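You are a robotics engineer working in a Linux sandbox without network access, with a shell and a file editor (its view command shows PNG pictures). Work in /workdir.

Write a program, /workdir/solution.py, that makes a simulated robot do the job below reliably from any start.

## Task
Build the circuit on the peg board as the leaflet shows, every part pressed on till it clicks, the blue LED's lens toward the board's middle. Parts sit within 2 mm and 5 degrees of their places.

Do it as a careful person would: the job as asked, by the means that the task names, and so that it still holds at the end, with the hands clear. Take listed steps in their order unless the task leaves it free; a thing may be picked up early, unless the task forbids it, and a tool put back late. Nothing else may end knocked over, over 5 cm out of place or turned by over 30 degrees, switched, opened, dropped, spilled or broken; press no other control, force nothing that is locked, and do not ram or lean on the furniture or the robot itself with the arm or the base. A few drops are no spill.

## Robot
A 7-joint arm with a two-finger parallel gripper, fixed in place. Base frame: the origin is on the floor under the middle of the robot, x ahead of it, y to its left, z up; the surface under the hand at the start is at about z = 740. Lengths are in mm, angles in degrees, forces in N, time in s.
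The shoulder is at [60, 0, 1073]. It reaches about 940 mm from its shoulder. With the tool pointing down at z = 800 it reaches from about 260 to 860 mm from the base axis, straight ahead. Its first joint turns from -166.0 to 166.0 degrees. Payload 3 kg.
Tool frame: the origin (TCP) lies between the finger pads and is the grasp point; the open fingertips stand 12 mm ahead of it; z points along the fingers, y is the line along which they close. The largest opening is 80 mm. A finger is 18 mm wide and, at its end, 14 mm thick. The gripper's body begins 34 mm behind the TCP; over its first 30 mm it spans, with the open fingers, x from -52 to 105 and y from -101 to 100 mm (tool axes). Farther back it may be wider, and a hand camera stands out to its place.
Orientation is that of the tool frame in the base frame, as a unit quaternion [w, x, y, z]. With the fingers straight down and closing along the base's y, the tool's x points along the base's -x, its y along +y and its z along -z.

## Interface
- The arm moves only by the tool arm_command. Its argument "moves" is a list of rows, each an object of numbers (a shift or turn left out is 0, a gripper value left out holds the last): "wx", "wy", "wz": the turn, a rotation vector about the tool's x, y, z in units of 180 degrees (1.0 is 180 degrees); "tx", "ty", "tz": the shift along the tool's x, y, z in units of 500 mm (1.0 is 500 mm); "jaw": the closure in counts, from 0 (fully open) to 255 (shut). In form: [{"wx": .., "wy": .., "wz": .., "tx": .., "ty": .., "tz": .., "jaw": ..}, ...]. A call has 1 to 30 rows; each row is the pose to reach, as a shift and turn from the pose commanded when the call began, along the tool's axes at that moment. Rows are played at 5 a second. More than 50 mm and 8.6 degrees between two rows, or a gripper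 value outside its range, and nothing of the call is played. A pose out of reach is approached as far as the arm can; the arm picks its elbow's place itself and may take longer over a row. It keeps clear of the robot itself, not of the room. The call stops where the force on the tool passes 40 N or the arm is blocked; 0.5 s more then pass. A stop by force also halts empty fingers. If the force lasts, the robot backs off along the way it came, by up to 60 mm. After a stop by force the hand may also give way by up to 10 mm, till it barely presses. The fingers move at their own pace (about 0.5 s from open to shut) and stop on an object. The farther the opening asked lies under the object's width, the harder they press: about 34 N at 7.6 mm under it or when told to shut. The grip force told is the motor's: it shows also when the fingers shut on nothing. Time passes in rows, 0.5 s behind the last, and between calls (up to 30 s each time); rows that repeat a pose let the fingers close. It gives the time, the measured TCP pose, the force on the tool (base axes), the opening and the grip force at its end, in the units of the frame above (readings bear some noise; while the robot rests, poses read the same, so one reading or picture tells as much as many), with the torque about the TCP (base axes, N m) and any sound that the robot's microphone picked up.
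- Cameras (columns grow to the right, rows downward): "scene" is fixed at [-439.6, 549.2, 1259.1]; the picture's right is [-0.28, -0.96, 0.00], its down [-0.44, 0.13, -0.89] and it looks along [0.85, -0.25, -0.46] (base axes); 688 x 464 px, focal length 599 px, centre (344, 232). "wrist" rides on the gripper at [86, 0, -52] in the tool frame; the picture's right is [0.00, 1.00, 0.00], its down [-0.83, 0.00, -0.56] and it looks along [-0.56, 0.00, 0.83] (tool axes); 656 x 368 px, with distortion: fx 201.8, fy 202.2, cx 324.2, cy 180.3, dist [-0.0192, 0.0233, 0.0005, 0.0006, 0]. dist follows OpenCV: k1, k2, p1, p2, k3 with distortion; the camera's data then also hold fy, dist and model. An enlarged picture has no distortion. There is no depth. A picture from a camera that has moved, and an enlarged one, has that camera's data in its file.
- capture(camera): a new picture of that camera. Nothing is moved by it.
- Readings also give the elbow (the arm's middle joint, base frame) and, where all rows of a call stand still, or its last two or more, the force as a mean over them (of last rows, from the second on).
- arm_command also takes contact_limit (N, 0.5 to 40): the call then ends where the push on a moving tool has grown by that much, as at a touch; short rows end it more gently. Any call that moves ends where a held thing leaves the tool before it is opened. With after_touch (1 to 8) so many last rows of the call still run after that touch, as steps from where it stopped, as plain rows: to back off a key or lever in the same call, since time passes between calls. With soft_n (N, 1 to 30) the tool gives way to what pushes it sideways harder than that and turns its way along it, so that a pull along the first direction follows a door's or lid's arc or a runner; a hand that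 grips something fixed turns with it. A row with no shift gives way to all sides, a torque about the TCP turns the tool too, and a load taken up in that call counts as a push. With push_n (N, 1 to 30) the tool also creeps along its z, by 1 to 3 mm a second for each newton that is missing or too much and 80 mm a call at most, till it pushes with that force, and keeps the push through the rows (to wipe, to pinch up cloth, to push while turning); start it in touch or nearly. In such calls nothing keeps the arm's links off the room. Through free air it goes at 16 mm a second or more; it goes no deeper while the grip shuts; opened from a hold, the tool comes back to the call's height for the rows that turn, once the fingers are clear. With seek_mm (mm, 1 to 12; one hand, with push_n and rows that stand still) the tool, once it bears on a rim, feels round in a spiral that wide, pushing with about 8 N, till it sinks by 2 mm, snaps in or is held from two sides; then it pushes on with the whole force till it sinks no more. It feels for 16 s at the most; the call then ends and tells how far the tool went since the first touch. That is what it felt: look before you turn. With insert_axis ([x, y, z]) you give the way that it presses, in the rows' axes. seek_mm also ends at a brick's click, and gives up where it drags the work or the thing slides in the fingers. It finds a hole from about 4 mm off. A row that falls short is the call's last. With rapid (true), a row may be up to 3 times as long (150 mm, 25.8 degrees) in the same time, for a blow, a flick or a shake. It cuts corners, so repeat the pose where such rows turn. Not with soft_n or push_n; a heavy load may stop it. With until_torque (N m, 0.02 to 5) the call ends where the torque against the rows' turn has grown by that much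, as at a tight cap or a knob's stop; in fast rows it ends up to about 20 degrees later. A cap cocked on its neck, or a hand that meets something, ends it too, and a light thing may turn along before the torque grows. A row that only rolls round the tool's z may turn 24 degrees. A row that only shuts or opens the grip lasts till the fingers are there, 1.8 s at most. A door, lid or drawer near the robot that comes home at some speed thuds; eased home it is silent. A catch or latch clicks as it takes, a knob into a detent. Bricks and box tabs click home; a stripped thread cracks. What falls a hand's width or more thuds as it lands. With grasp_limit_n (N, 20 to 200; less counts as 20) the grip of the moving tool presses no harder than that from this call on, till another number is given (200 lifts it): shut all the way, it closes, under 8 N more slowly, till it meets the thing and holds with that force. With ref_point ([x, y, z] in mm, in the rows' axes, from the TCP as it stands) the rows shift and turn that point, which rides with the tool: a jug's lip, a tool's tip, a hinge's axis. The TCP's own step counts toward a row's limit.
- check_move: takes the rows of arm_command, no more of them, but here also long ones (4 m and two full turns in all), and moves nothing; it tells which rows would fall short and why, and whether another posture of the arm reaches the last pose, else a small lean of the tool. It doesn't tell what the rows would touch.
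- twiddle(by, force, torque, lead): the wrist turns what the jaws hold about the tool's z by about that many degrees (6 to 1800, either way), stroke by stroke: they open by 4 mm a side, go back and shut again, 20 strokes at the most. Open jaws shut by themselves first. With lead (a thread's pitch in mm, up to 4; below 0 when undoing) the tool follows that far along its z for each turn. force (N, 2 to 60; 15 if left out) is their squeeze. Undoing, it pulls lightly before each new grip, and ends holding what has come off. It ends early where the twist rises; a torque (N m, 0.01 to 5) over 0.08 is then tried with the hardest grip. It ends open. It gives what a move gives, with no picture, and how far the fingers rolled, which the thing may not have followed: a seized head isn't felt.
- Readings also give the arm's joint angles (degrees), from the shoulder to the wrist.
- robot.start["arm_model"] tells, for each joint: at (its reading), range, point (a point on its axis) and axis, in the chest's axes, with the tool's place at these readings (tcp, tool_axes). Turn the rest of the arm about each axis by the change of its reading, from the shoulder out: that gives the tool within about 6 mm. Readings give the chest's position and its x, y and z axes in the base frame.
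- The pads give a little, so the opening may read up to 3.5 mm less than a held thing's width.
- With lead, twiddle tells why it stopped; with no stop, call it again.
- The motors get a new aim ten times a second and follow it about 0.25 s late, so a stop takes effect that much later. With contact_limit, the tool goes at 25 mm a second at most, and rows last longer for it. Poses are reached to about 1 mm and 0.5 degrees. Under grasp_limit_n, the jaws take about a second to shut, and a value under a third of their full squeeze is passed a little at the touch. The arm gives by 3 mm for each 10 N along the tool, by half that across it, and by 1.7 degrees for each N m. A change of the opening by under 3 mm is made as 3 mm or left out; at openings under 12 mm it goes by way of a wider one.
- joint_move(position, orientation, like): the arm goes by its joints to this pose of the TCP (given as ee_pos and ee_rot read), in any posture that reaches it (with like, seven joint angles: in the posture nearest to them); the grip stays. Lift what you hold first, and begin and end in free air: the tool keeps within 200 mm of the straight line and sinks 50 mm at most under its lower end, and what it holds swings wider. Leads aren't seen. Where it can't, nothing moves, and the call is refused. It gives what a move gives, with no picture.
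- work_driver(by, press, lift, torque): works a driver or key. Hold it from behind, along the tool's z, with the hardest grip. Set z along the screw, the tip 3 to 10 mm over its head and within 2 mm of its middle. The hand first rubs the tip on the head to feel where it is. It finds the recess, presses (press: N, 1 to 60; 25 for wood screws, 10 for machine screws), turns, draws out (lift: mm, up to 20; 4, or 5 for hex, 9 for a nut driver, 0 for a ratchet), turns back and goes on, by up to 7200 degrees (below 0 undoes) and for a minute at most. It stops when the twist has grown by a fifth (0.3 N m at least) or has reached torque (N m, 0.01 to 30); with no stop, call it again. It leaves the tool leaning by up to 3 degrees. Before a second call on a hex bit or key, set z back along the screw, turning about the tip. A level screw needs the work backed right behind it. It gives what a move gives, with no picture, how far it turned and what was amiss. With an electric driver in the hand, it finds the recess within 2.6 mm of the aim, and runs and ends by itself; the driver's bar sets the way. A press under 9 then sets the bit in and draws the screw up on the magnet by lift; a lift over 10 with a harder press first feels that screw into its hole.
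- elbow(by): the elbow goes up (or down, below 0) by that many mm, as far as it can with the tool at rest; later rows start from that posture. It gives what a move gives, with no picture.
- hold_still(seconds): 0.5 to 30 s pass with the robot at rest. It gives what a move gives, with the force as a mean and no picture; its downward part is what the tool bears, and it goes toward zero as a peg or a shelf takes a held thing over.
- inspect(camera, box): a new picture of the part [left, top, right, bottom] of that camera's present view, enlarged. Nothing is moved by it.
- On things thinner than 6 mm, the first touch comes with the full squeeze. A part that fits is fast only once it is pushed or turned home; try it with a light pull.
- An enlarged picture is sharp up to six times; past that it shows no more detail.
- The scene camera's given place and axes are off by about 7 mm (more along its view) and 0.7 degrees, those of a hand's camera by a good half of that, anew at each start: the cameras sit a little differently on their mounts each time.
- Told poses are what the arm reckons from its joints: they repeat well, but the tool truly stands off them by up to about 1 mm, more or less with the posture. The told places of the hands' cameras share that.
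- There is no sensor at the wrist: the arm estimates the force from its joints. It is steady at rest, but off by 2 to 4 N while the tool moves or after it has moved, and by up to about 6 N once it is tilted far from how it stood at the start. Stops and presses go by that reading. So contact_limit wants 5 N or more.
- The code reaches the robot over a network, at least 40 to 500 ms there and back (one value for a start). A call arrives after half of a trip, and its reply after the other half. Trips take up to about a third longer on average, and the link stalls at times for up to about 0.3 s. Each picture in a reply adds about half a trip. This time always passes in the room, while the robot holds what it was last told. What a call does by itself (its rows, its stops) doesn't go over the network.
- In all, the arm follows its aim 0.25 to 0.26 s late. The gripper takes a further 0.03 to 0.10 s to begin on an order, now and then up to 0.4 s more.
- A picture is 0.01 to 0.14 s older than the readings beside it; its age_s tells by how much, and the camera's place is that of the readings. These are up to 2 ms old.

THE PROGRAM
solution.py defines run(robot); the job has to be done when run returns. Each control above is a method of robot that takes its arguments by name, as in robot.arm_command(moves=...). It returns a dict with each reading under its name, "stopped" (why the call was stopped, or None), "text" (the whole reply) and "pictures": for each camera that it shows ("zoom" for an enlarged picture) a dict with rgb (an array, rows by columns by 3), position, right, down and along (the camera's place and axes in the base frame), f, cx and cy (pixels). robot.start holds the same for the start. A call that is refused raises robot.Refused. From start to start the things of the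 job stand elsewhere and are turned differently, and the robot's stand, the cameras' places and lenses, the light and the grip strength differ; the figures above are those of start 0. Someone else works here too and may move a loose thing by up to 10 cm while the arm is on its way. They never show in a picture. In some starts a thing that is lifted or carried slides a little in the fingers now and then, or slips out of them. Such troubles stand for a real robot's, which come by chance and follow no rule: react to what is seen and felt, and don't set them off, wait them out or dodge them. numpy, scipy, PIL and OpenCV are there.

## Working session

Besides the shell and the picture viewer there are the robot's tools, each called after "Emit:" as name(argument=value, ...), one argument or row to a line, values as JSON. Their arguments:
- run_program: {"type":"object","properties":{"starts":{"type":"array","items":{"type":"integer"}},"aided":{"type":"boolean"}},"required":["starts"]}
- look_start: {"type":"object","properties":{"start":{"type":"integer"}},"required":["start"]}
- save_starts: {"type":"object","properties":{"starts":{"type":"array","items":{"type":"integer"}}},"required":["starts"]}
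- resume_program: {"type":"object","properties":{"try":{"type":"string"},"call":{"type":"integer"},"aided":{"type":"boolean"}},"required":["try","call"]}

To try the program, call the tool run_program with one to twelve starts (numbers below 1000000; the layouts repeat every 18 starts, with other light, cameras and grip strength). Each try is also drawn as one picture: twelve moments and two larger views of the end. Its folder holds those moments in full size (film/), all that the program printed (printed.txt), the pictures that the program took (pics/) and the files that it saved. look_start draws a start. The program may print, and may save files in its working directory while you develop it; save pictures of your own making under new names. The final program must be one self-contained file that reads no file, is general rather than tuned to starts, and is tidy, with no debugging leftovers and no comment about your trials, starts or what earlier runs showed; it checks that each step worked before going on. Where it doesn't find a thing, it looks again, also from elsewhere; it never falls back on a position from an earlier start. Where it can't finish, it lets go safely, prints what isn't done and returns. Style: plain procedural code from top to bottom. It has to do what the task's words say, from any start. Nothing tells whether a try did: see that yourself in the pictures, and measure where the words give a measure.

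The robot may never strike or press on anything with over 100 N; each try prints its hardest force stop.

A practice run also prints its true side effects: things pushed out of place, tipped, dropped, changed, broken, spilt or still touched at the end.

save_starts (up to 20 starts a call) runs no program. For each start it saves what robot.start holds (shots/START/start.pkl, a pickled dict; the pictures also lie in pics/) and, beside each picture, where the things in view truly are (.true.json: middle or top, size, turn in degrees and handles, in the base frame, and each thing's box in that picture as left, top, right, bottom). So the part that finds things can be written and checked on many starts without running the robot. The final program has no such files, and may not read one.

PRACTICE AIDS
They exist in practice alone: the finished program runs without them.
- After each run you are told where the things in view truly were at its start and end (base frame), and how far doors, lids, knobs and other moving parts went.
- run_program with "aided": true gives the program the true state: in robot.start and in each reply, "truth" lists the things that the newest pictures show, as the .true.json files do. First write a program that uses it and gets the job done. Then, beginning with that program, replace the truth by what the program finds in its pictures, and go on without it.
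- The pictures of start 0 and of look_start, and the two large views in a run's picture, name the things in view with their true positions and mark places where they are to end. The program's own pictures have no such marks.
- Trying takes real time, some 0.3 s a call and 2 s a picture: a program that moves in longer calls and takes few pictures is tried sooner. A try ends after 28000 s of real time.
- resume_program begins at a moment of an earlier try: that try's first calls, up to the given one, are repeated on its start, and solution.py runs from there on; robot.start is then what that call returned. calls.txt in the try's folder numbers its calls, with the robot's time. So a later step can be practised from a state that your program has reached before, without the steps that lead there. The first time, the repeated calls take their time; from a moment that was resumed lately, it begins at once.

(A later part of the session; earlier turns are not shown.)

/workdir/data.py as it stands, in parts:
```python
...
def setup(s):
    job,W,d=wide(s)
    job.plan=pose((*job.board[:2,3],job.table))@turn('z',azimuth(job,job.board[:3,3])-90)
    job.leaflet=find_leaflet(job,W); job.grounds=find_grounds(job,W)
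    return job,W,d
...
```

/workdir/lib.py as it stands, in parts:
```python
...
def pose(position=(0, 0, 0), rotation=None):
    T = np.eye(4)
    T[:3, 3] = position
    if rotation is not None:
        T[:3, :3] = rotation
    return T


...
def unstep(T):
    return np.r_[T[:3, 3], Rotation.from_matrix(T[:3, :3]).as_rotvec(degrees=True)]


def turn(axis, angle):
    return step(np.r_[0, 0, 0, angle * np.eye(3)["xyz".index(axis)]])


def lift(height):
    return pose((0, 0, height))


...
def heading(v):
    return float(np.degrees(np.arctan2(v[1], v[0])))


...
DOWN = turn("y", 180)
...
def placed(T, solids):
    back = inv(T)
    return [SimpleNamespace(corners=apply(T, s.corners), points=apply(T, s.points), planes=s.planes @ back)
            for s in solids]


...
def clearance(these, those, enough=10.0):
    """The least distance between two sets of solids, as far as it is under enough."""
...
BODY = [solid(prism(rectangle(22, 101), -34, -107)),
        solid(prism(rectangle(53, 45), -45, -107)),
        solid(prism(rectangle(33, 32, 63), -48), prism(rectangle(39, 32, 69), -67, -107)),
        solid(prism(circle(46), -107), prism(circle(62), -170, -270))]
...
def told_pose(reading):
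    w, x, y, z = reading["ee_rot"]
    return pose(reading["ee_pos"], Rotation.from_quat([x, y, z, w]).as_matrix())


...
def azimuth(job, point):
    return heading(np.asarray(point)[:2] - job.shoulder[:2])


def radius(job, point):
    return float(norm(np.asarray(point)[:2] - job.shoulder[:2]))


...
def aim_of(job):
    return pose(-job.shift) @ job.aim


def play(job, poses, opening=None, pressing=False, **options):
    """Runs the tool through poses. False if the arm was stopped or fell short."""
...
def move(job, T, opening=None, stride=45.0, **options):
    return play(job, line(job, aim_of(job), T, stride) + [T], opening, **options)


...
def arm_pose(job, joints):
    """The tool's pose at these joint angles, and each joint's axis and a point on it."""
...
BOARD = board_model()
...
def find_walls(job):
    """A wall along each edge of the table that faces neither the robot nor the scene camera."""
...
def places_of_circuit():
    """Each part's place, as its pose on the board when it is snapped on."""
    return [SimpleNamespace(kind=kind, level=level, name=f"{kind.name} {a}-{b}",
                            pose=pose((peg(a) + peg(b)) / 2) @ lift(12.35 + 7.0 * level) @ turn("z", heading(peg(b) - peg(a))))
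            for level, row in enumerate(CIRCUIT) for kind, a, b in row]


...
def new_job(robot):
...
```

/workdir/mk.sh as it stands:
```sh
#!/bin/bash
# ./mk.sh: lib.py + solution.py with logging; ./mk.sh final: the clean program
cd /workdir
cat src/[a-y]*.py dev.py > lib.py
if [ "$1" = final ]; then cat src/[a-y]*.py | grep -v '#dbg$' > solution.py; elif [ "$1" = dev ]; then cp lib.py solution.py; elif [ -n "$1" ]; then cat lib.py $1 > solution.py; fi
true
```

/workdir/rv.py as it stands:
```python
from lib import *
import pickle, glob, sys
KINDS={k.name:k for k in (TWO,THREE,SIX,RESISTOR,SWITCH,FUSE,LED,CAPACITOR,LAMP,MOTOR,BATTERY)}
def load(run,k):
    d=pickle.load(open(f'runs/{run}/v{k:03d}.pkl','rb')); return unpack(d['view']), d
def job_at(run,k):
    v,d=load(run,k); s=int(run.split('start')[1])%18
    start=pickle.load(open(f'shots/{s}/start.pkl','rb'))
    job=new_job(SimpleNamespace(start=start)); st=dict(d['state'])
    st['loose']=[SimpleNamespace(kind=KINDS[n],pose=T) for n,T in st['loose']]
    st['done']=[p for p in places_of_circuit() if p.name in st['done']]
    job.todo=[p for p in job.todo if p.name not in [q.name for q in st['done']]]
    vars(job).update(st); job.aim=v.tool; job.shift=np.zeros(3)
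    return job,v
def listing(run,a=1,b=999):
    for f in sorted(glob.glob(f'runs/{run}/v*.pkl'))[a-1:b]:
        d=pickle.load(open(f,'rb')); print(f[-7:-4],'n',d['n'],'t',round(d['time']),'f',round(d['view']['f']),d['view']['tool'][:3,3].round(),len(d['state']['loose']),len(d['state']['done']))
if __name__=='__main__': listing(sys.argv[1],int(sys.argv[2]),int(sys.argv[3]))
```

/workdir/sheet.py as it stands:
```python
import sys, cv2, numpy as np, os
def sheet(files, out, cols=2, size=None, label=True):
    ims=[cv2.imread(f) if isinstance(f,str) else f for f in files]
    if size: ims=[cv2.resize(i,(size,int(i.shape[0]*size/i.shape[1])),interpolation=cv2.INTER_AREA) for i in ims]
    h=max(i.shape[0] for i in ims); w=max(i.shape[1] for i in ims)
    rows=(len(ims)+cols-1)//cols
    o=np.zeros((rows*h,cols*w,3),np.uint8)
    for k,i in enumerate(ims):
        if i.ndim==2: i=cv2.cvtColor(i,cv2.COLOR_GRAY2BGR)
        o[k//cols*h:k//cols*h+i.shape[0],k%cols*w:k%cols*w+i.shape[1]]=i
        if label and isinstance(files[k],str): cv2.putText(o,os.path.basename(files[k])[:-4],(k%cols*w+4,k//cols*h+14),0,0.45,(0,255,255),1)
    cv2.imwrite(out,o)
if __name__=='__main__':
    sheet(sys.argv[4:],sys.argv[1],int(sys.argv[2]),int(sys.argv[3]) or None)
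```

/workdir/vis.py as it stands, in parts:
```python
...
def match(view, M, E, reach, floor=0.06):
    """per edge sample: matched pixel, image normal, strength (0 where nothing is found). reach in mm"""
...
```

```bash
cd /workdir && cat runs/018_start9/printed.txt | cut -c1-150
```

```text
start [  7.  -7.   0. 139.   0.  48.   8.] elbow 1397 wrist 1199 nominal 1199 None
az 45 r 480 z 1140 tw 0 [ 28. -11.  20. 120.   4.  71.   2.] elbow 1398 wrist 1347 nominal 1347 None
az 80 r 480 z 1070 tw 0 [ 45.  -3.  41. 121.   2.  61.   5.] elbow 1392 wrist 1278 nominal 1277 None
az 25 r 480 z 1070 tw 0 [ 17. -10.  11. 130.   2.  60.   1.] elbow 1398 wrist 1277 nominal 1277 None
az 20 r 600 z 830 tw 0 [ 15.  30.   7. 115.  -6.  35.   6.] elbow 1305 wrist 1037 nominal 1037 None
az 20 r 430 z 830 tw 90 [ -6.  11.  26. 150. -14.  21. -77.] elbow 1368 wrist 1038 nominal 1037 None
az 50 r 450 z 830 tw -90 [ 45.  15.  10. 142.  -7.  24. 100.] elbow 1358 wrist 1038 nominal 1037 None
az 80 r 430 z 830 tw 170 [  22.   34.   60.  136.  -53.   38. -126.] elbow 1311 wrist 1037 nominal 1037 None
az 50 r 400 z 830 tw 0 [ 24.  11.  29. 151. -15.  20.  17.] elbow 1370 wrist 1036 nominal 1037 None
az 10 r 380 z 830 tw -100 [ 10.   4.   1. 159.  -0.  16. 102.] elbow 1382 wrist 1037 nominal 1037 None
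az 60 r 380 z 830 tw 100 [ 27.  10.  36. 153. -18.  20. -79.] elbow 1372 wrist 1037 nominal 1037 None
az 45 r 480 z 1140 tw 0 [  9. -14.  37. 120.   9.  71.  -2.] elbow 1396 wrist 1347 nominal 1347 None
az 80 r 480 z 1070 tw 0 [ 24.  -5.  61. 121.   5.  61.   3.] elbow 1391 wrist 1278 nominal 1277 None
az 25 r 480 z 1070 tw 0 [ -2. -12.  28. 130.   6.  60.  -2.] elbow 1397 wrist 1277 nominal 1277 None
az 20 r 600 z 830 tw 0 [  1.  32.  21. 115. -19.  37.  14.] elbow 1300 wrist 1037 nominal 1037 None
az 20 r 430 z 830 tw 90 [-26.  15.  43. 149. -26.  22. -68.] elbow 1363 wrist 1037 nominal 1037 None
az 50 r 450 z 830 tw -90 [ 31.  16.  23. 142. -15.  24. 106.] elbow 1356 wrist 1037 nominal 1037 None
az 80 r 430 z 830 tw 170 [  15.   44.   68.  135.  -64.   46. -121.] elbow 1278 wrist 1038 nominal 1037 None
az 50 r 400 z 830 tw 0 [  8.  14.  44. 151. -26.  21.  24.] elbow 1366 wrist 1037 nominal 1037 None
az 10 r 380 z 830 tw -100 [ -6.   4.  16. 159.  -5.  16. 105.] elbow 1382 wrist 1037 nominal 1037 None
az 60 r 380 z 830 tw 100 [  8.  15.  53. 152. -32.  22. -70.] elbow 1366 wrist 1037 nominal 1037 None
r 450 tw 0 lean 0 [ -2.   9.  28. 146.  -9.  26.  10.] elbow 1374 wrist 1067 nominal 1067 None
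r 450 tw 0 lean 58 [  7.  41.  24.  98.  -8. 102.  12.] elbow 1260 wrist 1043 nominal 1044 None
r 450 tw 0 lean -34 [-59.  40.  76. 148. -96.  32.  70.] elbow 1301 wrist 1044 nominal 1024 stopped in row 12: the arm was blocked (forearm on somethi
r 450 tw 60 lean 0 [-56.  50.  80. 140. -68.  54. -12.] elbow 1265 wrist 1067 nominal 1067 None
r 450 tw 60 lean 58 [ -6.  47.  55. 112. -59. 108.  -6.] elbow 1252 wrist 1044 nominal 1038 None
r 450 tw 60 lean -34 [-58.  47.  78. 142. -66.  46. -15.] elbow 1278 wrist 1059 nominal 1063 stopped in row 10: the arm was blocked (forearm on someth
r 450 tw 120 lean 0 [-56.  53.  80. 140. -69.  57. -71.] elbow 1254 wrist 1067 nominal 1067 None
r 450 tw 120 lean 58 [ -22.   32.   66.  145. -100.   83.  -28.] elbow 1322 wrist 1036 nominal 1036 None
r 450 tw 120 lean -34 [-57.  54.  80. 139. -65.  56. -76.] elbow 1248 wrist 1064 nominal 1071 stopped in row 10: the arm was blocked; the commanded po
r 450 tw 180 lean 0 [-56.  52.  80. 139. -65.  55. -95.] elbow 1258 wrist 1067 nominal 1071 stopped in row 5: the arm was blocked (forearm on somethin
r 450 tw 180 lean 58 [-58.  51.  80. 142. -71.  50. -95.] elbow 1262 wrist 1062 nominal 1063 stopped in row 3: the arm was blocked (forearm on somethi
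r 450 tw 180 lean -34 [ -38.   61.   74.  116.  -46.   91. -141.] elbow 1206 wrist 1070 nominal 1081 None
r 450 tw -60 lean 0 [-22.  12.  47. 145. -19.  28.  77.] elbow 1371 wrist 1067 nominal 1067 None
r 450 tw -60 lean 58 [-40.  45.  55. 121.   8.  70.  48.] elbow 1261 wrist 1020 nominal 1038 None
r 450 tw -60 lean -34 [116.  38. -71. 152.  12.  11.  74.] elbow 1304 wrist 1018 nominal None None
r 450 tw -120 lean 0 [ 98.  21. -65. 144.  37.  32.  97.] elbow 1356 wrist 1067 nominal None None
r 450 tw -120 lean 58 [ 61.  17. -48. 147. 100.  65.  27.] elbow 1358 wrist 1037 nominal None None
r 450 tw -120 lean -34 [108.  51. -71. 129.  26.  60. 111.] elbow 1249 wrist 1050 nominal None None
r 650 tw 0 lean 0 [ 55.  39. -32. 102.  26.  47. -14.] elbow 1275 wrist 1067 nominal 1067 None
r 650 tw 0 lean 58 [ 35.  71. -24.  36.  21. 114.  -4.] elbow 1102 wrist 1077 nominal 1077 None
r 650 tw 0 lean -34 [ 34.  33.   1. 119.  53.  -8. -45.] elbow 1294 wrist 996 nominal 983 None
r 650 tw 60 lean 0 [ 47.  36. -22. 102.  18.  46. -69.] elbow 1282 wrist 1067 nominal 1067 None
r 650 tw 60 lean 58 [ 57.  70. -35.  54. -11. 100. -52.] elbow 1118 wrist 1015 nominal 1026 None
r 650 tw 60 lean -34 [  23.   32.    1.  110.   57.   35. -109.] elbow 1299 wrist 1048 nominal 1047 None
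r 650 tw 120 lean 0 [  38.   35.  -12.  102.   10.   45. -124.] elbow 1287 wrist 1068 nominal 1067 None
r 650 tw 120 lean 58 [ 88.  57. -58. 113. -31.  25. -68.] elbow 1210 wrist 999 nominal 1023 None
r 650 tw 120 lean -34 [  20.   46.    0.   82.   28.   76. -137.] elbow 1236 wrist 1069 nominal 1068 None
r 650 tw 180 lean 0 [  28.   34.   -1.  102.    0.   44. -178.] elbow 1289 wrist 1068 nominal 1067 None
r 650 tw 180 lean 58 [ -34.   56.   60.  118. -155.   34.  -67.] elbow 1215 wrist 999 nominal None None
r 650 tw 180 lean -34 [   4.   70.   50.   52.  -38.  107. -162.] elbow 1130 wrist 1078 nominal 1081 None
r 650 tw -60 lean 0 [ 12.  35.  17. 102. -14.  45.  71.] elbow 1285 wrist 1068 nominal 1067 None
r 650 tw -60 lean 58 [-4. 65. 32. 62. 16. 94. 52.] elbow 1143 wrist 1016 nominal 1025 None
r 650 tw -60 lean -34 [ 37.  32.  -6. 109. -52.  37. 110.] elbow 1296 wrist 1048 nominal 1049 None
r 650 tw -120 lean 0 [ 39.  35. -13. 103.  11.  44. 116.] elbow 1287 wrist 1067 nominal 1067 None
r 650 tw -120 lean 58 [ -3.  37.  24. 111.  76.  40.  46.] elbow 1281 wrist 1023 nominal None None
r 650 tw -120 lean -34 [ 69.  60. -50.  79.  14.  77. 119.] elbow 1183 wrist 1055 nominal None None
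```

```bash
cd /workdir && cat > exp5.py <<'E'

def run(robot):
    job = new_job(robot)
    def show(tag):
        j = job.reading["joint angles"]; T, ax, pts = arm_pose(job, j)
        print(tag, np.array(j).round(), "elbow", np.round(job.reading["elbow"]), "wrist", round(pts[5][2]), job.reading["stopped"], job.reading["time"])
    def P(az, r, z, tw=0, lean=0): return turn("z", az) @ pose((60 + r, 0, z)) @ turn("z", tw) @ DOWN @ turn("y", lean)
    move(job, P(25, 500, 1150, 100, -20)); robot.capture(camera="wrist")
    move(job, P(25, 500, 1150, 0, -10)); robot.capture(camera="wrist")
    for az, r, z, tw in ((45, 480, 1140, 0), (80, 480, 1070, 0), (25, 480, 1070, 0), (20, 600, 830, 0), (20, 430, 830, 90), (50, 450, 830, -90), (80, 430, 830, 170), (50, 400, 830, 0), (10, 380, 830, -100), (60, 380, 830, 100), (45, 450, 950, 0), (80, 500, 830, 100)):
        move(job, P(az, r, z, tw)); show(f"az {az} r {r} z {z} tw {tw}")
        before = told_pose(job.reading)
        job.reading = robot.elbow(by=100); show("   elbow"); print("   moved", unstep(inv(before) @ told_pose(job.reading)))
        play(job, [aim_of(job)] * 2); print("   after", unstep(inv(job.aim) @ told_pose(job.reading)))
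E
./mk.sh exp5.py
```

```text
(no output)
```

Emit:
run_program(
  starts=[9],
)

```text
start 9: the program ran to its end; ended at 104 s after 43 calls; force stops 0; side effects: none; picture: runs/019_start9/film.png
truly, at the start (base frame, mm): peg board middle [350.0, 442.0, 750.0], turned -132.0 degrees; battery block middle [201.0, 830.0, 755.0], turned 146.0 degrees; six-stud link middle [226.0, 669.0, 751.0], turned 150.0 degrees; six-stud link middle [138.0, 668.0, 751.0], turned -45.0 degrees; three-stud link middle [71.0, 675.0, 751.0], turned -47.0 degrees; three-stud link middle [210.0, 568.0, 748.0], turned -86.0 degrees; three-stud link middle [18.0, 621.0, 751.0], turned -136.0 degrees; two-stud link middle [126.0, 518.0, 751.0], turned 64.0 degrees; two-stud link middle [325.0, 689.0, 748.0], turned -116.0 degrees; two-stud link middle [82.0, 542.0, 751.0], turned -49.0 degrees; two-stud link middle [279.0, 712.0, 751.0], turned -160.0 degrees; slide switch module middle [604.0, 209.0, 751.0], turned -44.0 degrees; fuse module middle [500.0, 163.0, 751.0], turned -45.0 degrees; resistor module middle [402.0, 223.0, 749.0], turned 15.0 degrees; resistor module middle [566.0, 172.0, 751.0], turned -41.0 degrees; resistor module middle [519.0, 249.0, 751.0], turned 42.0 degrees
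truly, at the end (base frame, mm): peg board middle [350.0, 442.0, 750.0], turned -132.0 degrees; battery block middle [201.0, 830.0, 755.0], turned 146.0 degrees; six-stud link middle [226.0, 669.0, 751.0], turned 150.0 degrees; six-stud link middle [138.0, 668.0, 751.0], turned -45.0 degrees; three-stud link middle [71.0, 675.0, 751.0], turned -47.0 degrees; three-stud link middle [210.0, 568.0, 748.0], turned -86.0 degrees; three-stud link middle [18.0, 621.0, 751.0], turned -136.0 degrees; two-stud link middle [126.0, 518.0, 751.0], turned 64.0 degrees; two-stud link middle [325.0, 689.0, 748.0], turned -116.0 degrees; two-stud link middle [82.0, 542.0, 751.0], turned -49.0 degrees; two-stud link middle [279.0, 712.0, 751.0], turned -160.0 degrees; fuse module middle [500.0, 163.0, 751.0], turned -45.0 degrees; resistor module middle [402.0, 223.0, 749.0], turned 15.0 degrees; resistor module middle [566.0, 172.0, 751.0], turned -41.0 degrees; link board middle [141.0, 672.0, 743.0], turned -45.0 degrees
ow [ 281.   65. 1304.] wrist 1037 None 32.6
   moved [-0.07  0.19  0.1  -0.02  0.11  0.23]
   after [-0.03  0.38  0.2  -0.13  0.09  0.19]
az 20 r 430 z 830 tw 90 [ -9.  12.  28. 149. -15.  21. -76.] elbow [ 200.   18. 1368.] wrist 1037 None 37.6
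   elbow [ -9.  12.  28. 149. -15.  21. -76.] elbow [ 200.   18. 1367.] wrist 1038 None 38.9
   moved [ 0.32  0.01  0.2   0.   -0.    0.16]
   after [ 0.71 -0.22 -0.1  -0.07 -0.09  0.05]
az 50 r 450 z 830 tw -90 [ 43.  15.  11. 142.  -8.  24. 101.] elbow [ 165.  121. 1357.] wrist 1038 None 45.2
   elbow [ 43.  15.  11. 142.  -8.  24. 101.] elbow [ 165.  121. 1357.] wrist 1038 None 46.5
   moved [-0.14 -0.01  0.   -0.   -0.   -0.11]
   after [ 0.06  0.5  -0.2   0.07 -0.15 -0.23]
az 80 r 430 z 830 tw 170 [  20.   36.   62.  136.  -55.   39. -125.] elbow [ 239.  143. 1306.] wrist 1037 None 57.5
   elbow [  57.   18.   27.  140.  -19.   25. -149.] elbow [ 119.  161. 1351.] wrist 1037 None 59.5
   moved [-0.3  -0.53  0.1   0.16 -0.03 -0.  ]
   after [-0.05  0.03  0.2  -0.09 -0.07 -0.05]
az 50 r 400 z 830 tw 0 [ 64.   9.  -7. 152.   4.  19.   4.] elbow [ 126.  113. 1372.] wrist 1037 None 68.1
   elbow [ 64.   9.  -7. 152.   4.  19.   4.] elbow [ 126.  113. 1372.] wrist 1037 None 69.4
   moved [ 0.06  0.08  0.   -0.    0.   -0.1 ]
   after [-0.38  0.04 -0.2  -0.1  -0.05  0.1 ]
az 10 r 380 z 830 tw -100 [ 56.   6. -41. 159.  14.  17.  92.] elbow [ 157.   46. 1381.] wrist 1038 None 75.5
   elbow [ 56.   6. -41. 159.  14.  17.  92.] elbow [ 157.   47. 1381.] wrist 1038 None 76.8
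   moved [ 0.1 -0.1  0.1 -0.  -0.  -0. ]
   after [ 0.19  0.18 -0.6   0.    0.16  0.16]
az 60 r 380 z 830 tw 100 [ 70.   8.  -2. 153.   1.  19. -94.] elbow [ 107.  117. 1374.] wrist 1037 None 86.8
   elbow [ 70.   8.  -2. 153.   1.  19. -94.] elbow [ 107.  117. 1375.] wrist 1037 None 88.1
   moved [-0.  0. -0. -0. -0.  0.]
   after [ 0.13 -0.52  0.3  -0.11  0.02  0.04]
az 45 r 450 z 950 tw 0 [ 60.  -3. -10. 142.  -1.  41.   6.] elbow [ 105.   50. 1392.] wrist 1157 None 93.7
   elbow [ 60.  -3. -10. 142.  -1.  41.   6.] elbow [ 105.   50. 1392.] wrist 1157 None 94.9
   moved [ 0.    0.14  0.    0.    0.   -0.11]
   after [-0.53  0.14 -0.1  -0.    0.   -0.03]
az 80 r 500 z 830 tw 100 [ 76.  24.   9. 126.  -8.  30. -88.] elbow [  95.  201. 1328.] wrist 1037 None 100.9
   elbow [ 76.  24.   9. 126.  -8.  30. -88.] elbow [  95.  201. 1328.] wrist 1037 None 102.2
   moved [ 0.1   0.2   0.1  -0.   -0.    0.11]
   after [-0.04 -0.41  0.2  -0.    0.11 -0.11]
```

```bash
cd /workdir && cat runs/019_start9/printed.txt | cut -c1-130; python sheet.py view/a.jpg 2 0 $(ls runs/019_start9/pics/*wrist.png | tail -2)
```

```text
az 45 r 480 z 1140 tw 0 [ 24. -12.  24. 120.   5.  70.   1.] elbow [  55.   34. 1398.] wrist 1347 None 12.8
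   elbow [ 24. -12.  24. 120.   5.  70.   1.] elbow [  55.   34. 1398.] wrist 1347 None 14.1
   moved [ 0.07 -0.35  0.   -0.15  0.06  0.11]
   after [0.05 0.   0.3  0.11 0.04 0.33]
az 80 r 480 z 1070 tw 0 [ 42.  -3.  44. 121.   3.  61.   4.] elbow [  53.   71. 1392.] wrist 1277 None 18.2
   elbow [ 42.  -3.  44. 121.   3.  61.   4.] elbow [  53.   70. 1392.] wrist 1277 None 19.5
   moved [ 0.11 -0.53 -0.1  -0.    0.    0.  ]
   after [-0.16 -0.31 -0.3  -0.24  0.1   0.14]
az 25 r 480 z 1070 tw 0 [ 14. -10.  13. 130.   3.  60.   1.] elbow [  76.   24. 1398.] wrist 1277 None 25.3
   elbow [ 14. -10.  13. 130.   3.  60.   1.] elbow [  76.   24. 1398.] wrist 1277 None 26.6
   moved [ 0.   0.  -0.1 -0.   0.  -0. ]
   after [-0.07  0.17  0.   -0.14  0.09 -0.18]
az 20 r 600 z 830 tw 0 [ 13.  30.   9. 115.  -8.  35.   7.] elbow [ 281.   65. 1304.] wrist 1037 None 31.3
   elbow [ 13.  30.   9. 115.  -7.  35.   7.] elbow [ 281.   65. 1304.] wrist 1037 None 32.6
   moved [-0.07  0.19  0.1  -0.02  0.11  0.23]
   after [-0.03  0.38  0.2  -0.13  0.09  0.19]
az 20 r 430 z 830 tw 90 [ -9.  12.  28. 149. -15.  21. -76.] elbow [ 200.   18. 1368.] wrist 1037 None 37.6
   elbow [ -9.  12.  28. 149. -15.  21. -76.] elbow [ 200.   18. 1367.] wrist 1038 None 38.9
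   moved [ 0.32  0.01  0.2   0.   -0.    0.16]
   after [ 0.71 -0.22 -0.1  -0.07 -0.09  0.05]
az 50 r 450 z 830 tw -90 [ 43.  15.  11. 142.  -8.  24. 101.] elbow [ 165.  121. 1357.] wrist 1038 None 45.2
   elbow [ 43.  15.  11. 142.  -8.  24. 101.] elbow [ 165.  121. 1357.] wrist 1038 None 46.5
   moved [-0.14 -0.01  0.   -0.   -0.   -0.11]
   after [ 0.06  0.5  -0.2   0.07 -0.15 -0.23]
az 80 r 430 z 830 tw 170 [  20.   36.   62.  136.  -55.   39. -125.] elbow [ 239.  143. 1306.] wrist 1037 None 57.5
   elbow [  57.   18.   27.  140.  -19.   25. -149.] elbow [ 119.  161. 1351.] wrist 1037 None 59.5
   moved [-0.3  -0.53  0.1   0.16 -0.03 -0.  ]
   after [-0.05  0.03  0.2  -0.09 -0.07 -0.05]
az 50 r 400 z 830 tw 0 [ 64.   9.  -7. 152.   4.  19.   4.] elbow [ 126.  113. 1372.] wrist 1037 None 68.1
   elbow [ 64.   9.  -7. 152.   4.  19.   4.] elbow [ 126.  113. 1372.] wrist 1037 None 69.4
   moved [ 0.06  0.08  0.   -0.    0.   -0.1 ]
   after [-0.38  0.04 -0.2  -0.1  -0.05  0.1 ]
az 10 r 380 z 830 tw -100 [ 56.   6. -41. 159.  14.  17.  92.] elbow [ 157.   46. 1381.] wrist 1038 None 75.5
   elbow [ 56.   6. -41. 159.  14.  17.  92.] elbow [ 157.   47. 1381.] wrist 1038 None 76.8
   moved [ 0.1 -0.1  0.1 -0.  -0.  -0. ]
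   after [ 0.19  0.18 -0.6   0.    0.16  0.16]
az 60 r 380 z 830 tw 100 [ 70.   8.  -2. 153.   1.  19. -94.] elbow [ 107.  117. 1374.] wrist 1037 None 86.8
   elbow [ 70.   8.  -2. 153.   1.  19. -94.] elbow [ 107.  117. 1375.] wrist 1037 None 88.1
   moved [-0.  0. -0. -0. -0.  0.]
   after [ 0.13 -0.52  0.3  -0.11  0.02  0.04]
az 45 r 450 z 950 tw 0 [ 60.  -3. -10. 142.  -1.  41.   6.] elbow [ 105.   50. 1392.] wrist 1157 None 93.7
   elbow [ 60.  -3. -10. 142.  -1.  41.   6.] elbow [ 105.   50. 1392.] wrist 1157 None 94.9
   moved [ 0.    0.14  0.    0.    0.   -0.11]
   after [-0.53  0.14 -0.1  -0.    0.   -0.03]
az 80 r 500 z 830 tw 100 [ 76.  24.   9. 126.  -8.  30. -88.] elbow [  95.  201. 1328.] wrist 1037 None 100.9
   elbow [ 76.  24.   9. 126.  -8.  30. -88.] elbow [  95.  201. 1328.] wrist 1037 None 102.2
   moved [ 0.1   0.2   0.1  -0.   -0.    0.11]
   after [-0.04 -0.41  0.2  -0.    0.11 -0.11]
```

View /workdir/view/a.jpg

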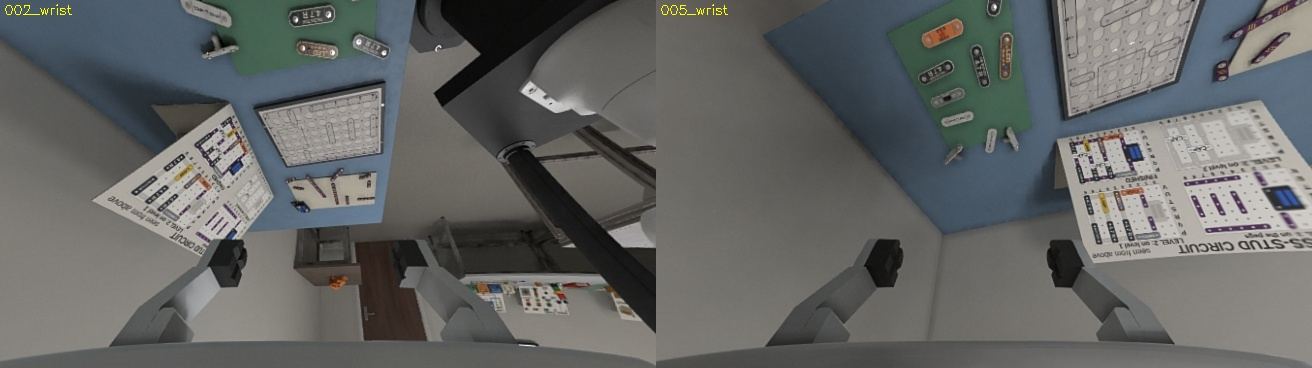

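```bash
cd /workdir && grep -h -B3 "descent failed None\|lift failed\|not placed\| travel " runs/015*/log.txt | grep -v "board 0\.[6-9]" | cut -c1-210 | sed 's/  */ /g' | head -90
```

```text
579 in hand 0.95 [ 0.67 0.17 -1.53] [8.95 0.09 0.16]
581 not placed 21.2 None [483. 61. 822.]
--
402 in hand 0.96 [ 0.14 0.34 -1.61] [8.45 0.08 0.02]
403 not placed 21.4 None [476. 395. 822.]
--
400 slid? 0.5 0.51
400 in hand 0.5 [ 0.12 0.03 -0.09] [-0.79 -0.11 0.03] [3]
401 not placed 21.3 None [459. 399. 823.]
--
290 truth [-0.24 -0.19 -0.04]
292 == direct three-stud link R7-T7 [106. 640. 755.] 0.0 22.0
295 hover 0.0 [ 0. 0. -0.] [2]
295 not placed None None [107. 640. 789.]
--
256 slid? 0.63 0.99
256 in hand 0.99 [ 1.09 -0.13 -0.78] [-0.2 5.5 0.08]
258 not placed 11.8 None [302. 390. 822.]
--
429 == direct battery T2-R2 [-57. 688. 748.] 0.0 67.8
432 hover 0.54 [0.57 1.56 0.41] [1]
445 gripped 58.9 41.7 [29. 0. 13.54]
454 travel stopped in row 7: the held thing left the tool; the commande [151.75 615.93 822.42] for [416.14 514.51 821.96] from [-82.27 705.08 821.96] 0 [103.63 263.53 -0.19 -0.14 0.53 -52.84]
455 not placed 0.0 None [152. 616. 822.]
--
963 hover 0.79 [0.22 0.27 0.19]
973 gripped 13.8 41.5 [-10.78 -0. 11.35]
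976 landing [528.26 247.99 754.82] tilt 21 lean 56
981 travel stopped in row 14: the arm was blocked (forearm on something [522.73 246.87 801.05] for [525.64 250.22 782.09] from [547.78 249.67 821.96] 0 [ 15.73 4.43 -10.58 0.4 0.52 0.8 ]
--
1043 hover 0.88 [-0.48 0.11 -0.06]
1053 gripped 19.2 41.7 [14.83 -0. 1.36]
1056 landing [559.66 208.32 763.36] tilt 108 lean 1
1057 travel stopped in row 3: the held thing left the tool; the commande [659.03 256.93 822.1 ] for [564.07 222.48 776.72] from [742.6 287.03 821.96] 0 [-60.99 -79.73 -46.74 0.08 0.06 0.04]
--
1234 truth [-0.57 -0.32 0.42]
1238 == transfer capacitor T7-T9 [662. 347. 751.] tilt 6 [0. 1. 0.] [ 0. 0. -2.1] 31.2 cost 2.3 lean 1
1240 hover 1.0 [ 0.42 -0.2 0.16]
1249 descent failed None [ 0.16 0.99 -0.37 0.02 0.15 0.02] [ 0.4 3.74 -1.1 0.02 0.15 0.02]
1251 gripped 21.4 42.0 [-0.4 -0. 8.28]
1253 lift failed None 21.4
```

```bash
cd /workdir && python - <<'E'
import re,glob,numpy as np
from collections import defaultdict
np.set_printoptions(precision=1,suppress=True,linewidth=200)
for tag in ('013','015'):
    D=defaultdict(list)
    for f in glob.glob(f'runs/{tag}*/log.txt'):
        for b in re.split(r'\n(?=\d+ == )',open(f).read()):
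            m=re.match(r'\d+ == direct (\S+)',b); h=re.search(r'in hand (\S+) \[(.*?)\] \[(.*?)\]',b); g=re.search(r'gripped (\S+) (\S+) \[(.*?)\]',b)
            if m and h: D[m[1]].append([float(h[1]),*map(float,h[2].split()),*map(float,h[3].split()),float(g[1]),float(g[2]),float(g[3].split()[2])])
    print(tag)
    for k,v in D.items():
        v=np.array(v); print(f'{k:10s}',len(v),'dz',np.percentile(v[:,3],[0,50,100]),'roll',np.percentile(np.abs(v[:,4]),[50,80,100]),'pitch',np.percentile(np.abs(v[:,5]),[50,100]),'dx',np.percentile(v[:,1],[0,50,100]),'open',np.percentile(v[:,7],[0,50,100]),'F',np.percentile(v[:,8],[0,100]),'depth',np.percentile(v[:,9],[0,50,100]))
E
```

```text
013
015
battery    6 dz [-1.1 -0.6 -0.1] roll [0.2 0.3 0.6] pitch [0.  0.1] dx [-0.8  0.2  0.4] open [58.8 58.9 59. ] F [31.2 42.4] depth [13.4 13.9 14.3]
two-stud   24 dz [-2.1 -1.5 -0.2] roll [1.4 2.5 5.4] pitch [0.1 0.2] dx [-0.9  0.7  2.2] open [11.8 12.1 12.4] F [30.5 42.3] depth [5.9 6.8 7.4]
six-stud   12 dz [-1.2 -0.2  1. ] roll [0.1 0.5 1.5] pitch [0.1 0.2] dx [-0.4 -0.1  0.1] open [11.8 12.  12.1] F [30.6 42.5] depth [5.9 6.9 7.2]
three-stud 19 dz [-1.7 -0.3  1.1] roll [0.3 0.9 8. ] pitch [0.1 5.5] dx [-0.8  0.1  1.3] open [11.8 12.  12.2] F [30.8 42.3] depth [6.4 6.8 7.8]
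switch     7 dz [-2.  -0.3 -0.1] roll [0.8 5.1 8.4] pitch [0.1 0.1] dx [-0.1  0.5  1.3] open [21.1 21.3 21.4] F [30.8 41.9] depth [6.  6.6 7. ]
resistor   15 dz [-1.5 -0.5  2.1] roll [2.1 3.9 4.5] pitch [0.1 0.3] dx [-0.2  0.3  0.6] open [21.1 21.3 21.4] F [30.5 42.3] depth [6.3 6.9 7.6]
LED        6 dz [-1.5 -0.9 -0.6] roll [2.8 3.7 8.9] pitch [0.1 0.2] dx [0.1 0.4 0.7] open [21.1 21.2 21.4] F [31.2 42.1] depth [6.4 6.7 7. ]
fuse       5 dz [-1.1 -0.4 -0.2] roll [2.8 3.4 3.8] pitch [0.1 0.1] dx [0.1 0.2 0.6] open [21.2 21.3 21.4] F [30.6 41.9] depth [6.5 6.9 7.4]
lamp       3 dz [-0.8 -0.6  1.2] roll [3.2 3.5 3.7] pitch [0. 0.] dx [0.  0.1 0.3] open [21.1 21.2 21.4] F [31.3 42.2] depth [6.5 6.7 7.3]
motor      4 dz [-1.1 -0.9 -0.3] roll [1.3 2.2 2.9] pitch [0.1 0.1] dx [0.3 0.5 0.8] open [21.2 21.4 21.4] F [31.3 41.8] depth [6.4 6.6 6.9]
capacitor  6 dz [-0.8 -0.3  0.1] roll [3.  3.8 3.9] pitch [0.  0.1] dx [-0.5 -0.2  0.5] open [21.1 21.1 21.4] F [31.1 41.7] depth [6.6 7.2 7.8]
```

```bash
cd /workdir && cat > t22.py <<'E'
from rv import *
import data
for s in range(18):
    job,W,d=data.setup(s); job.tall=[job.leaflet]+find_walls(job)
    b=placed(job.board,BOARD.solids); foot=job.leaflet.corners[job.leaflet.corners[:,2]<job.table+8]
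    gap=clearance(b,[job.leaflet],200)
    worst=[]
    for p in places_of_circuit():
        best=max(clearance(placed(job.board@p.pose@turn('z',a)@DOWN@lift(-7),BODY),[job.leaflet],200) for a in (0,180))
        worst.append((round(best),p.name))
    t=json.load(open(glob.glob(f'shots/{s}/pics/*scene.true.json')[0])) if 0 else None
    print(s,'gap',round(gap),sorted(worst)[:2],'grounds',len(job.grounds),'r',round(radius(job,job.board[:3,3])),'turn',round(heading(job.board[:3,0])-azimuth(job,job.board[:3,3])), 'moved',(inv(job.plan)@job.board-inv(job.plan)@d['board'])[:2,3].round())
E
python t22.py
```

```text
0 gap 76 [(48, 'motor P9-R9'), (49, 'resistor T9-V9')] grounds 3 r 468 turn 12 moved [0. 0.]
1 gap 13 [(-15, 'six-stud link P4-P9'), (-15, 'switch P2-P4')] grounds 3 r 542 turn -99 moved [-1. 56.]
2 gap 65 [(60, 'two-stud link U2-V2'), (64, 'battery T2-R2')] grounds 3 r 537 turn -194 moved [0. 0.]
3 gap 40 [(22, 'six-stud link P4-P9'), (45, 'switch P2-P4')] grounds 3 r 500 turn -92 moved [0. 0.]
4 gap 58 [(41, 'switch P2-P4'), (52, 'six-stud link P4-P9')] grounds 3 r 575 turn -101 moved [0. 0.]
5 gap 74 [(41, 'three-stud link R9-T9'), (43, 'resistor T9-V9')] grounds 3 r 479 turn 1 moved [0. 0.]
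6 gap 55 [(20, 'six-stud link P4-P9'), (24, 'switch P2-P4')] grounds 3 r 570 turn -96 moved [0. 0.]
7 gap 63 [(37, 'six-stud link P4-P9'), (37, 'switch P2-P4')] grounds 3 r 627 turn -91 moved [0. 0.]
8 gap 40 [(5, 'six-stud link P4-P9'), (8, 'switch P2-P4')] grounds 3 r 567 turn -93 moved [0. 0.]
9 gap 86 [(73, 'two-stud link P2-Q2'), (78, 'two-stud link Q2-R2')] grounds 3 r 492 turn -193 moved [-38. -35.]
10 gap 50 [(17, 'six-stud link P4-P9'), (24, 'switch P2-P4')] grounds 3 r 522 turn -94 moved [0. 0.]
11 gap 71 [(46, 'switch P2-P4'), (49, 'six-stud link P4-P9')] grounds 3 r 560 turn -103 moved [0. 0.]
12 gap 32 [(42, 'two-stud link P2-Q2'), (57, 'two-stud link Q2-R2')] grounds 3 r 543 turn -190 moved [0. 0.]
13 gap 48 [(24, 'six-stud link P4-P9'), (43, 'switch P2-P4')] grounds 3 r 549 turn -87 moved [0. 0.]
14 gap 56 [(23, 'six-stud link P4-P9'), (29, 'switch P2-P4')] grounds 3 r 553 turn -97 moved [0. 0.]
15 gap 80 [(73, 'two-stud link U2-V2'), (80, 'two-stud link T2-U2')] grounds 3 r 505 turn -193 moved [ 56. -42.]
16 gap 79 [(46, 'six-stud link P4-P9'), (49, 'switch P2-P4')] grounds 3 r 618 turn -98 moved [0. 0.]
17 gap 53 [(62, 'battery T2-R2'), (62, 'two-stud link P2-Q2')] grounds 3 r 625 turn -195 moved [0. 0.]
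```

```bash
cd /workdir && cat > t23.py <<'E'
from rv import *
job,v=job_at('015_start9',144)
for j in ([-62.5,-82.4,117.5,132.3,39.8,22.4,-103.4],[-58,47,78,142,-66,46,-15],[-59,40,76,148,-96,32,70],[-56,52,80,139,-65,55,-95],[-102.9,-39.4,143.7,127.8,-68.2,37.6,-28.8]):
    T,ax,pts=arm_pose(job,j); print('axis6',ax[5],'wrist',pts[5].round(),'elbow',pts[3].round(),'axis4',ax[3],'bulge+',(pts[5]+125*ax[5]).round(),'bulge-',(pts[5]-125*ax[5]).round())
print([w.corners[::2][:4].round() for w in job.tall[1:]])
E
python t23.py
```

```text
axis6 [-0.25  0.53 -0.81] wrist [326. 300. 896.] elbow [ -22.  316. 1077.] axis4 [-0.46 -0.11 -0.88] bulge+ [295. 366. 794.] bulge- [357. 233. 997.]
axis6 [-0.94  0.34  0.02] wrist [ 432.  113. 1058.] elbow [ 257. -163. 1276.] axis4 [-0.18  0.68  0.72] bulge+ [ 315.  155. 1061.] bulge- [ 550.   71. 1056.]
axis6 [-0.94 -0.08 -0.34] wrist [ 401.  103. 1044.] elbow [ 241. -146. 1302.] axis4 [-0.18  0.76  0.62] bulge+ [ 284.   93. 1002.] bulge- [ 519.  112. 1086.]
axis6 [-0.94  0.33  0.06] wrist [ 443.  131. 1068.] elbow [ 272. -168. 1256.] axis4 [-0.2   0.6   0.78] bulge+ [ 325.  172. 1075.] bulge- [ 561.   90. 1061.]
axis6 [-0.77 -0.49 -0.42] wrist [393. 297. 962.] elbow [ 164.  235. 1275.] axis4 [-0.68  0.63 -0.38] bulge+ [298. 236. 911.] bulge- [ 489.  359. 1014.]
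[array([[ 645., -121.,  740.],
       [1291.,  244.,  740.],
       [ 645., -121., 1340.],
       [1291.,  244., 1340.]]), array([[1149.,  385.,  740.],
       [ 416., 1397.,  740.],
       [1149.,  385., 1340.],
       [ 416., 1397., 1340.]])]
```

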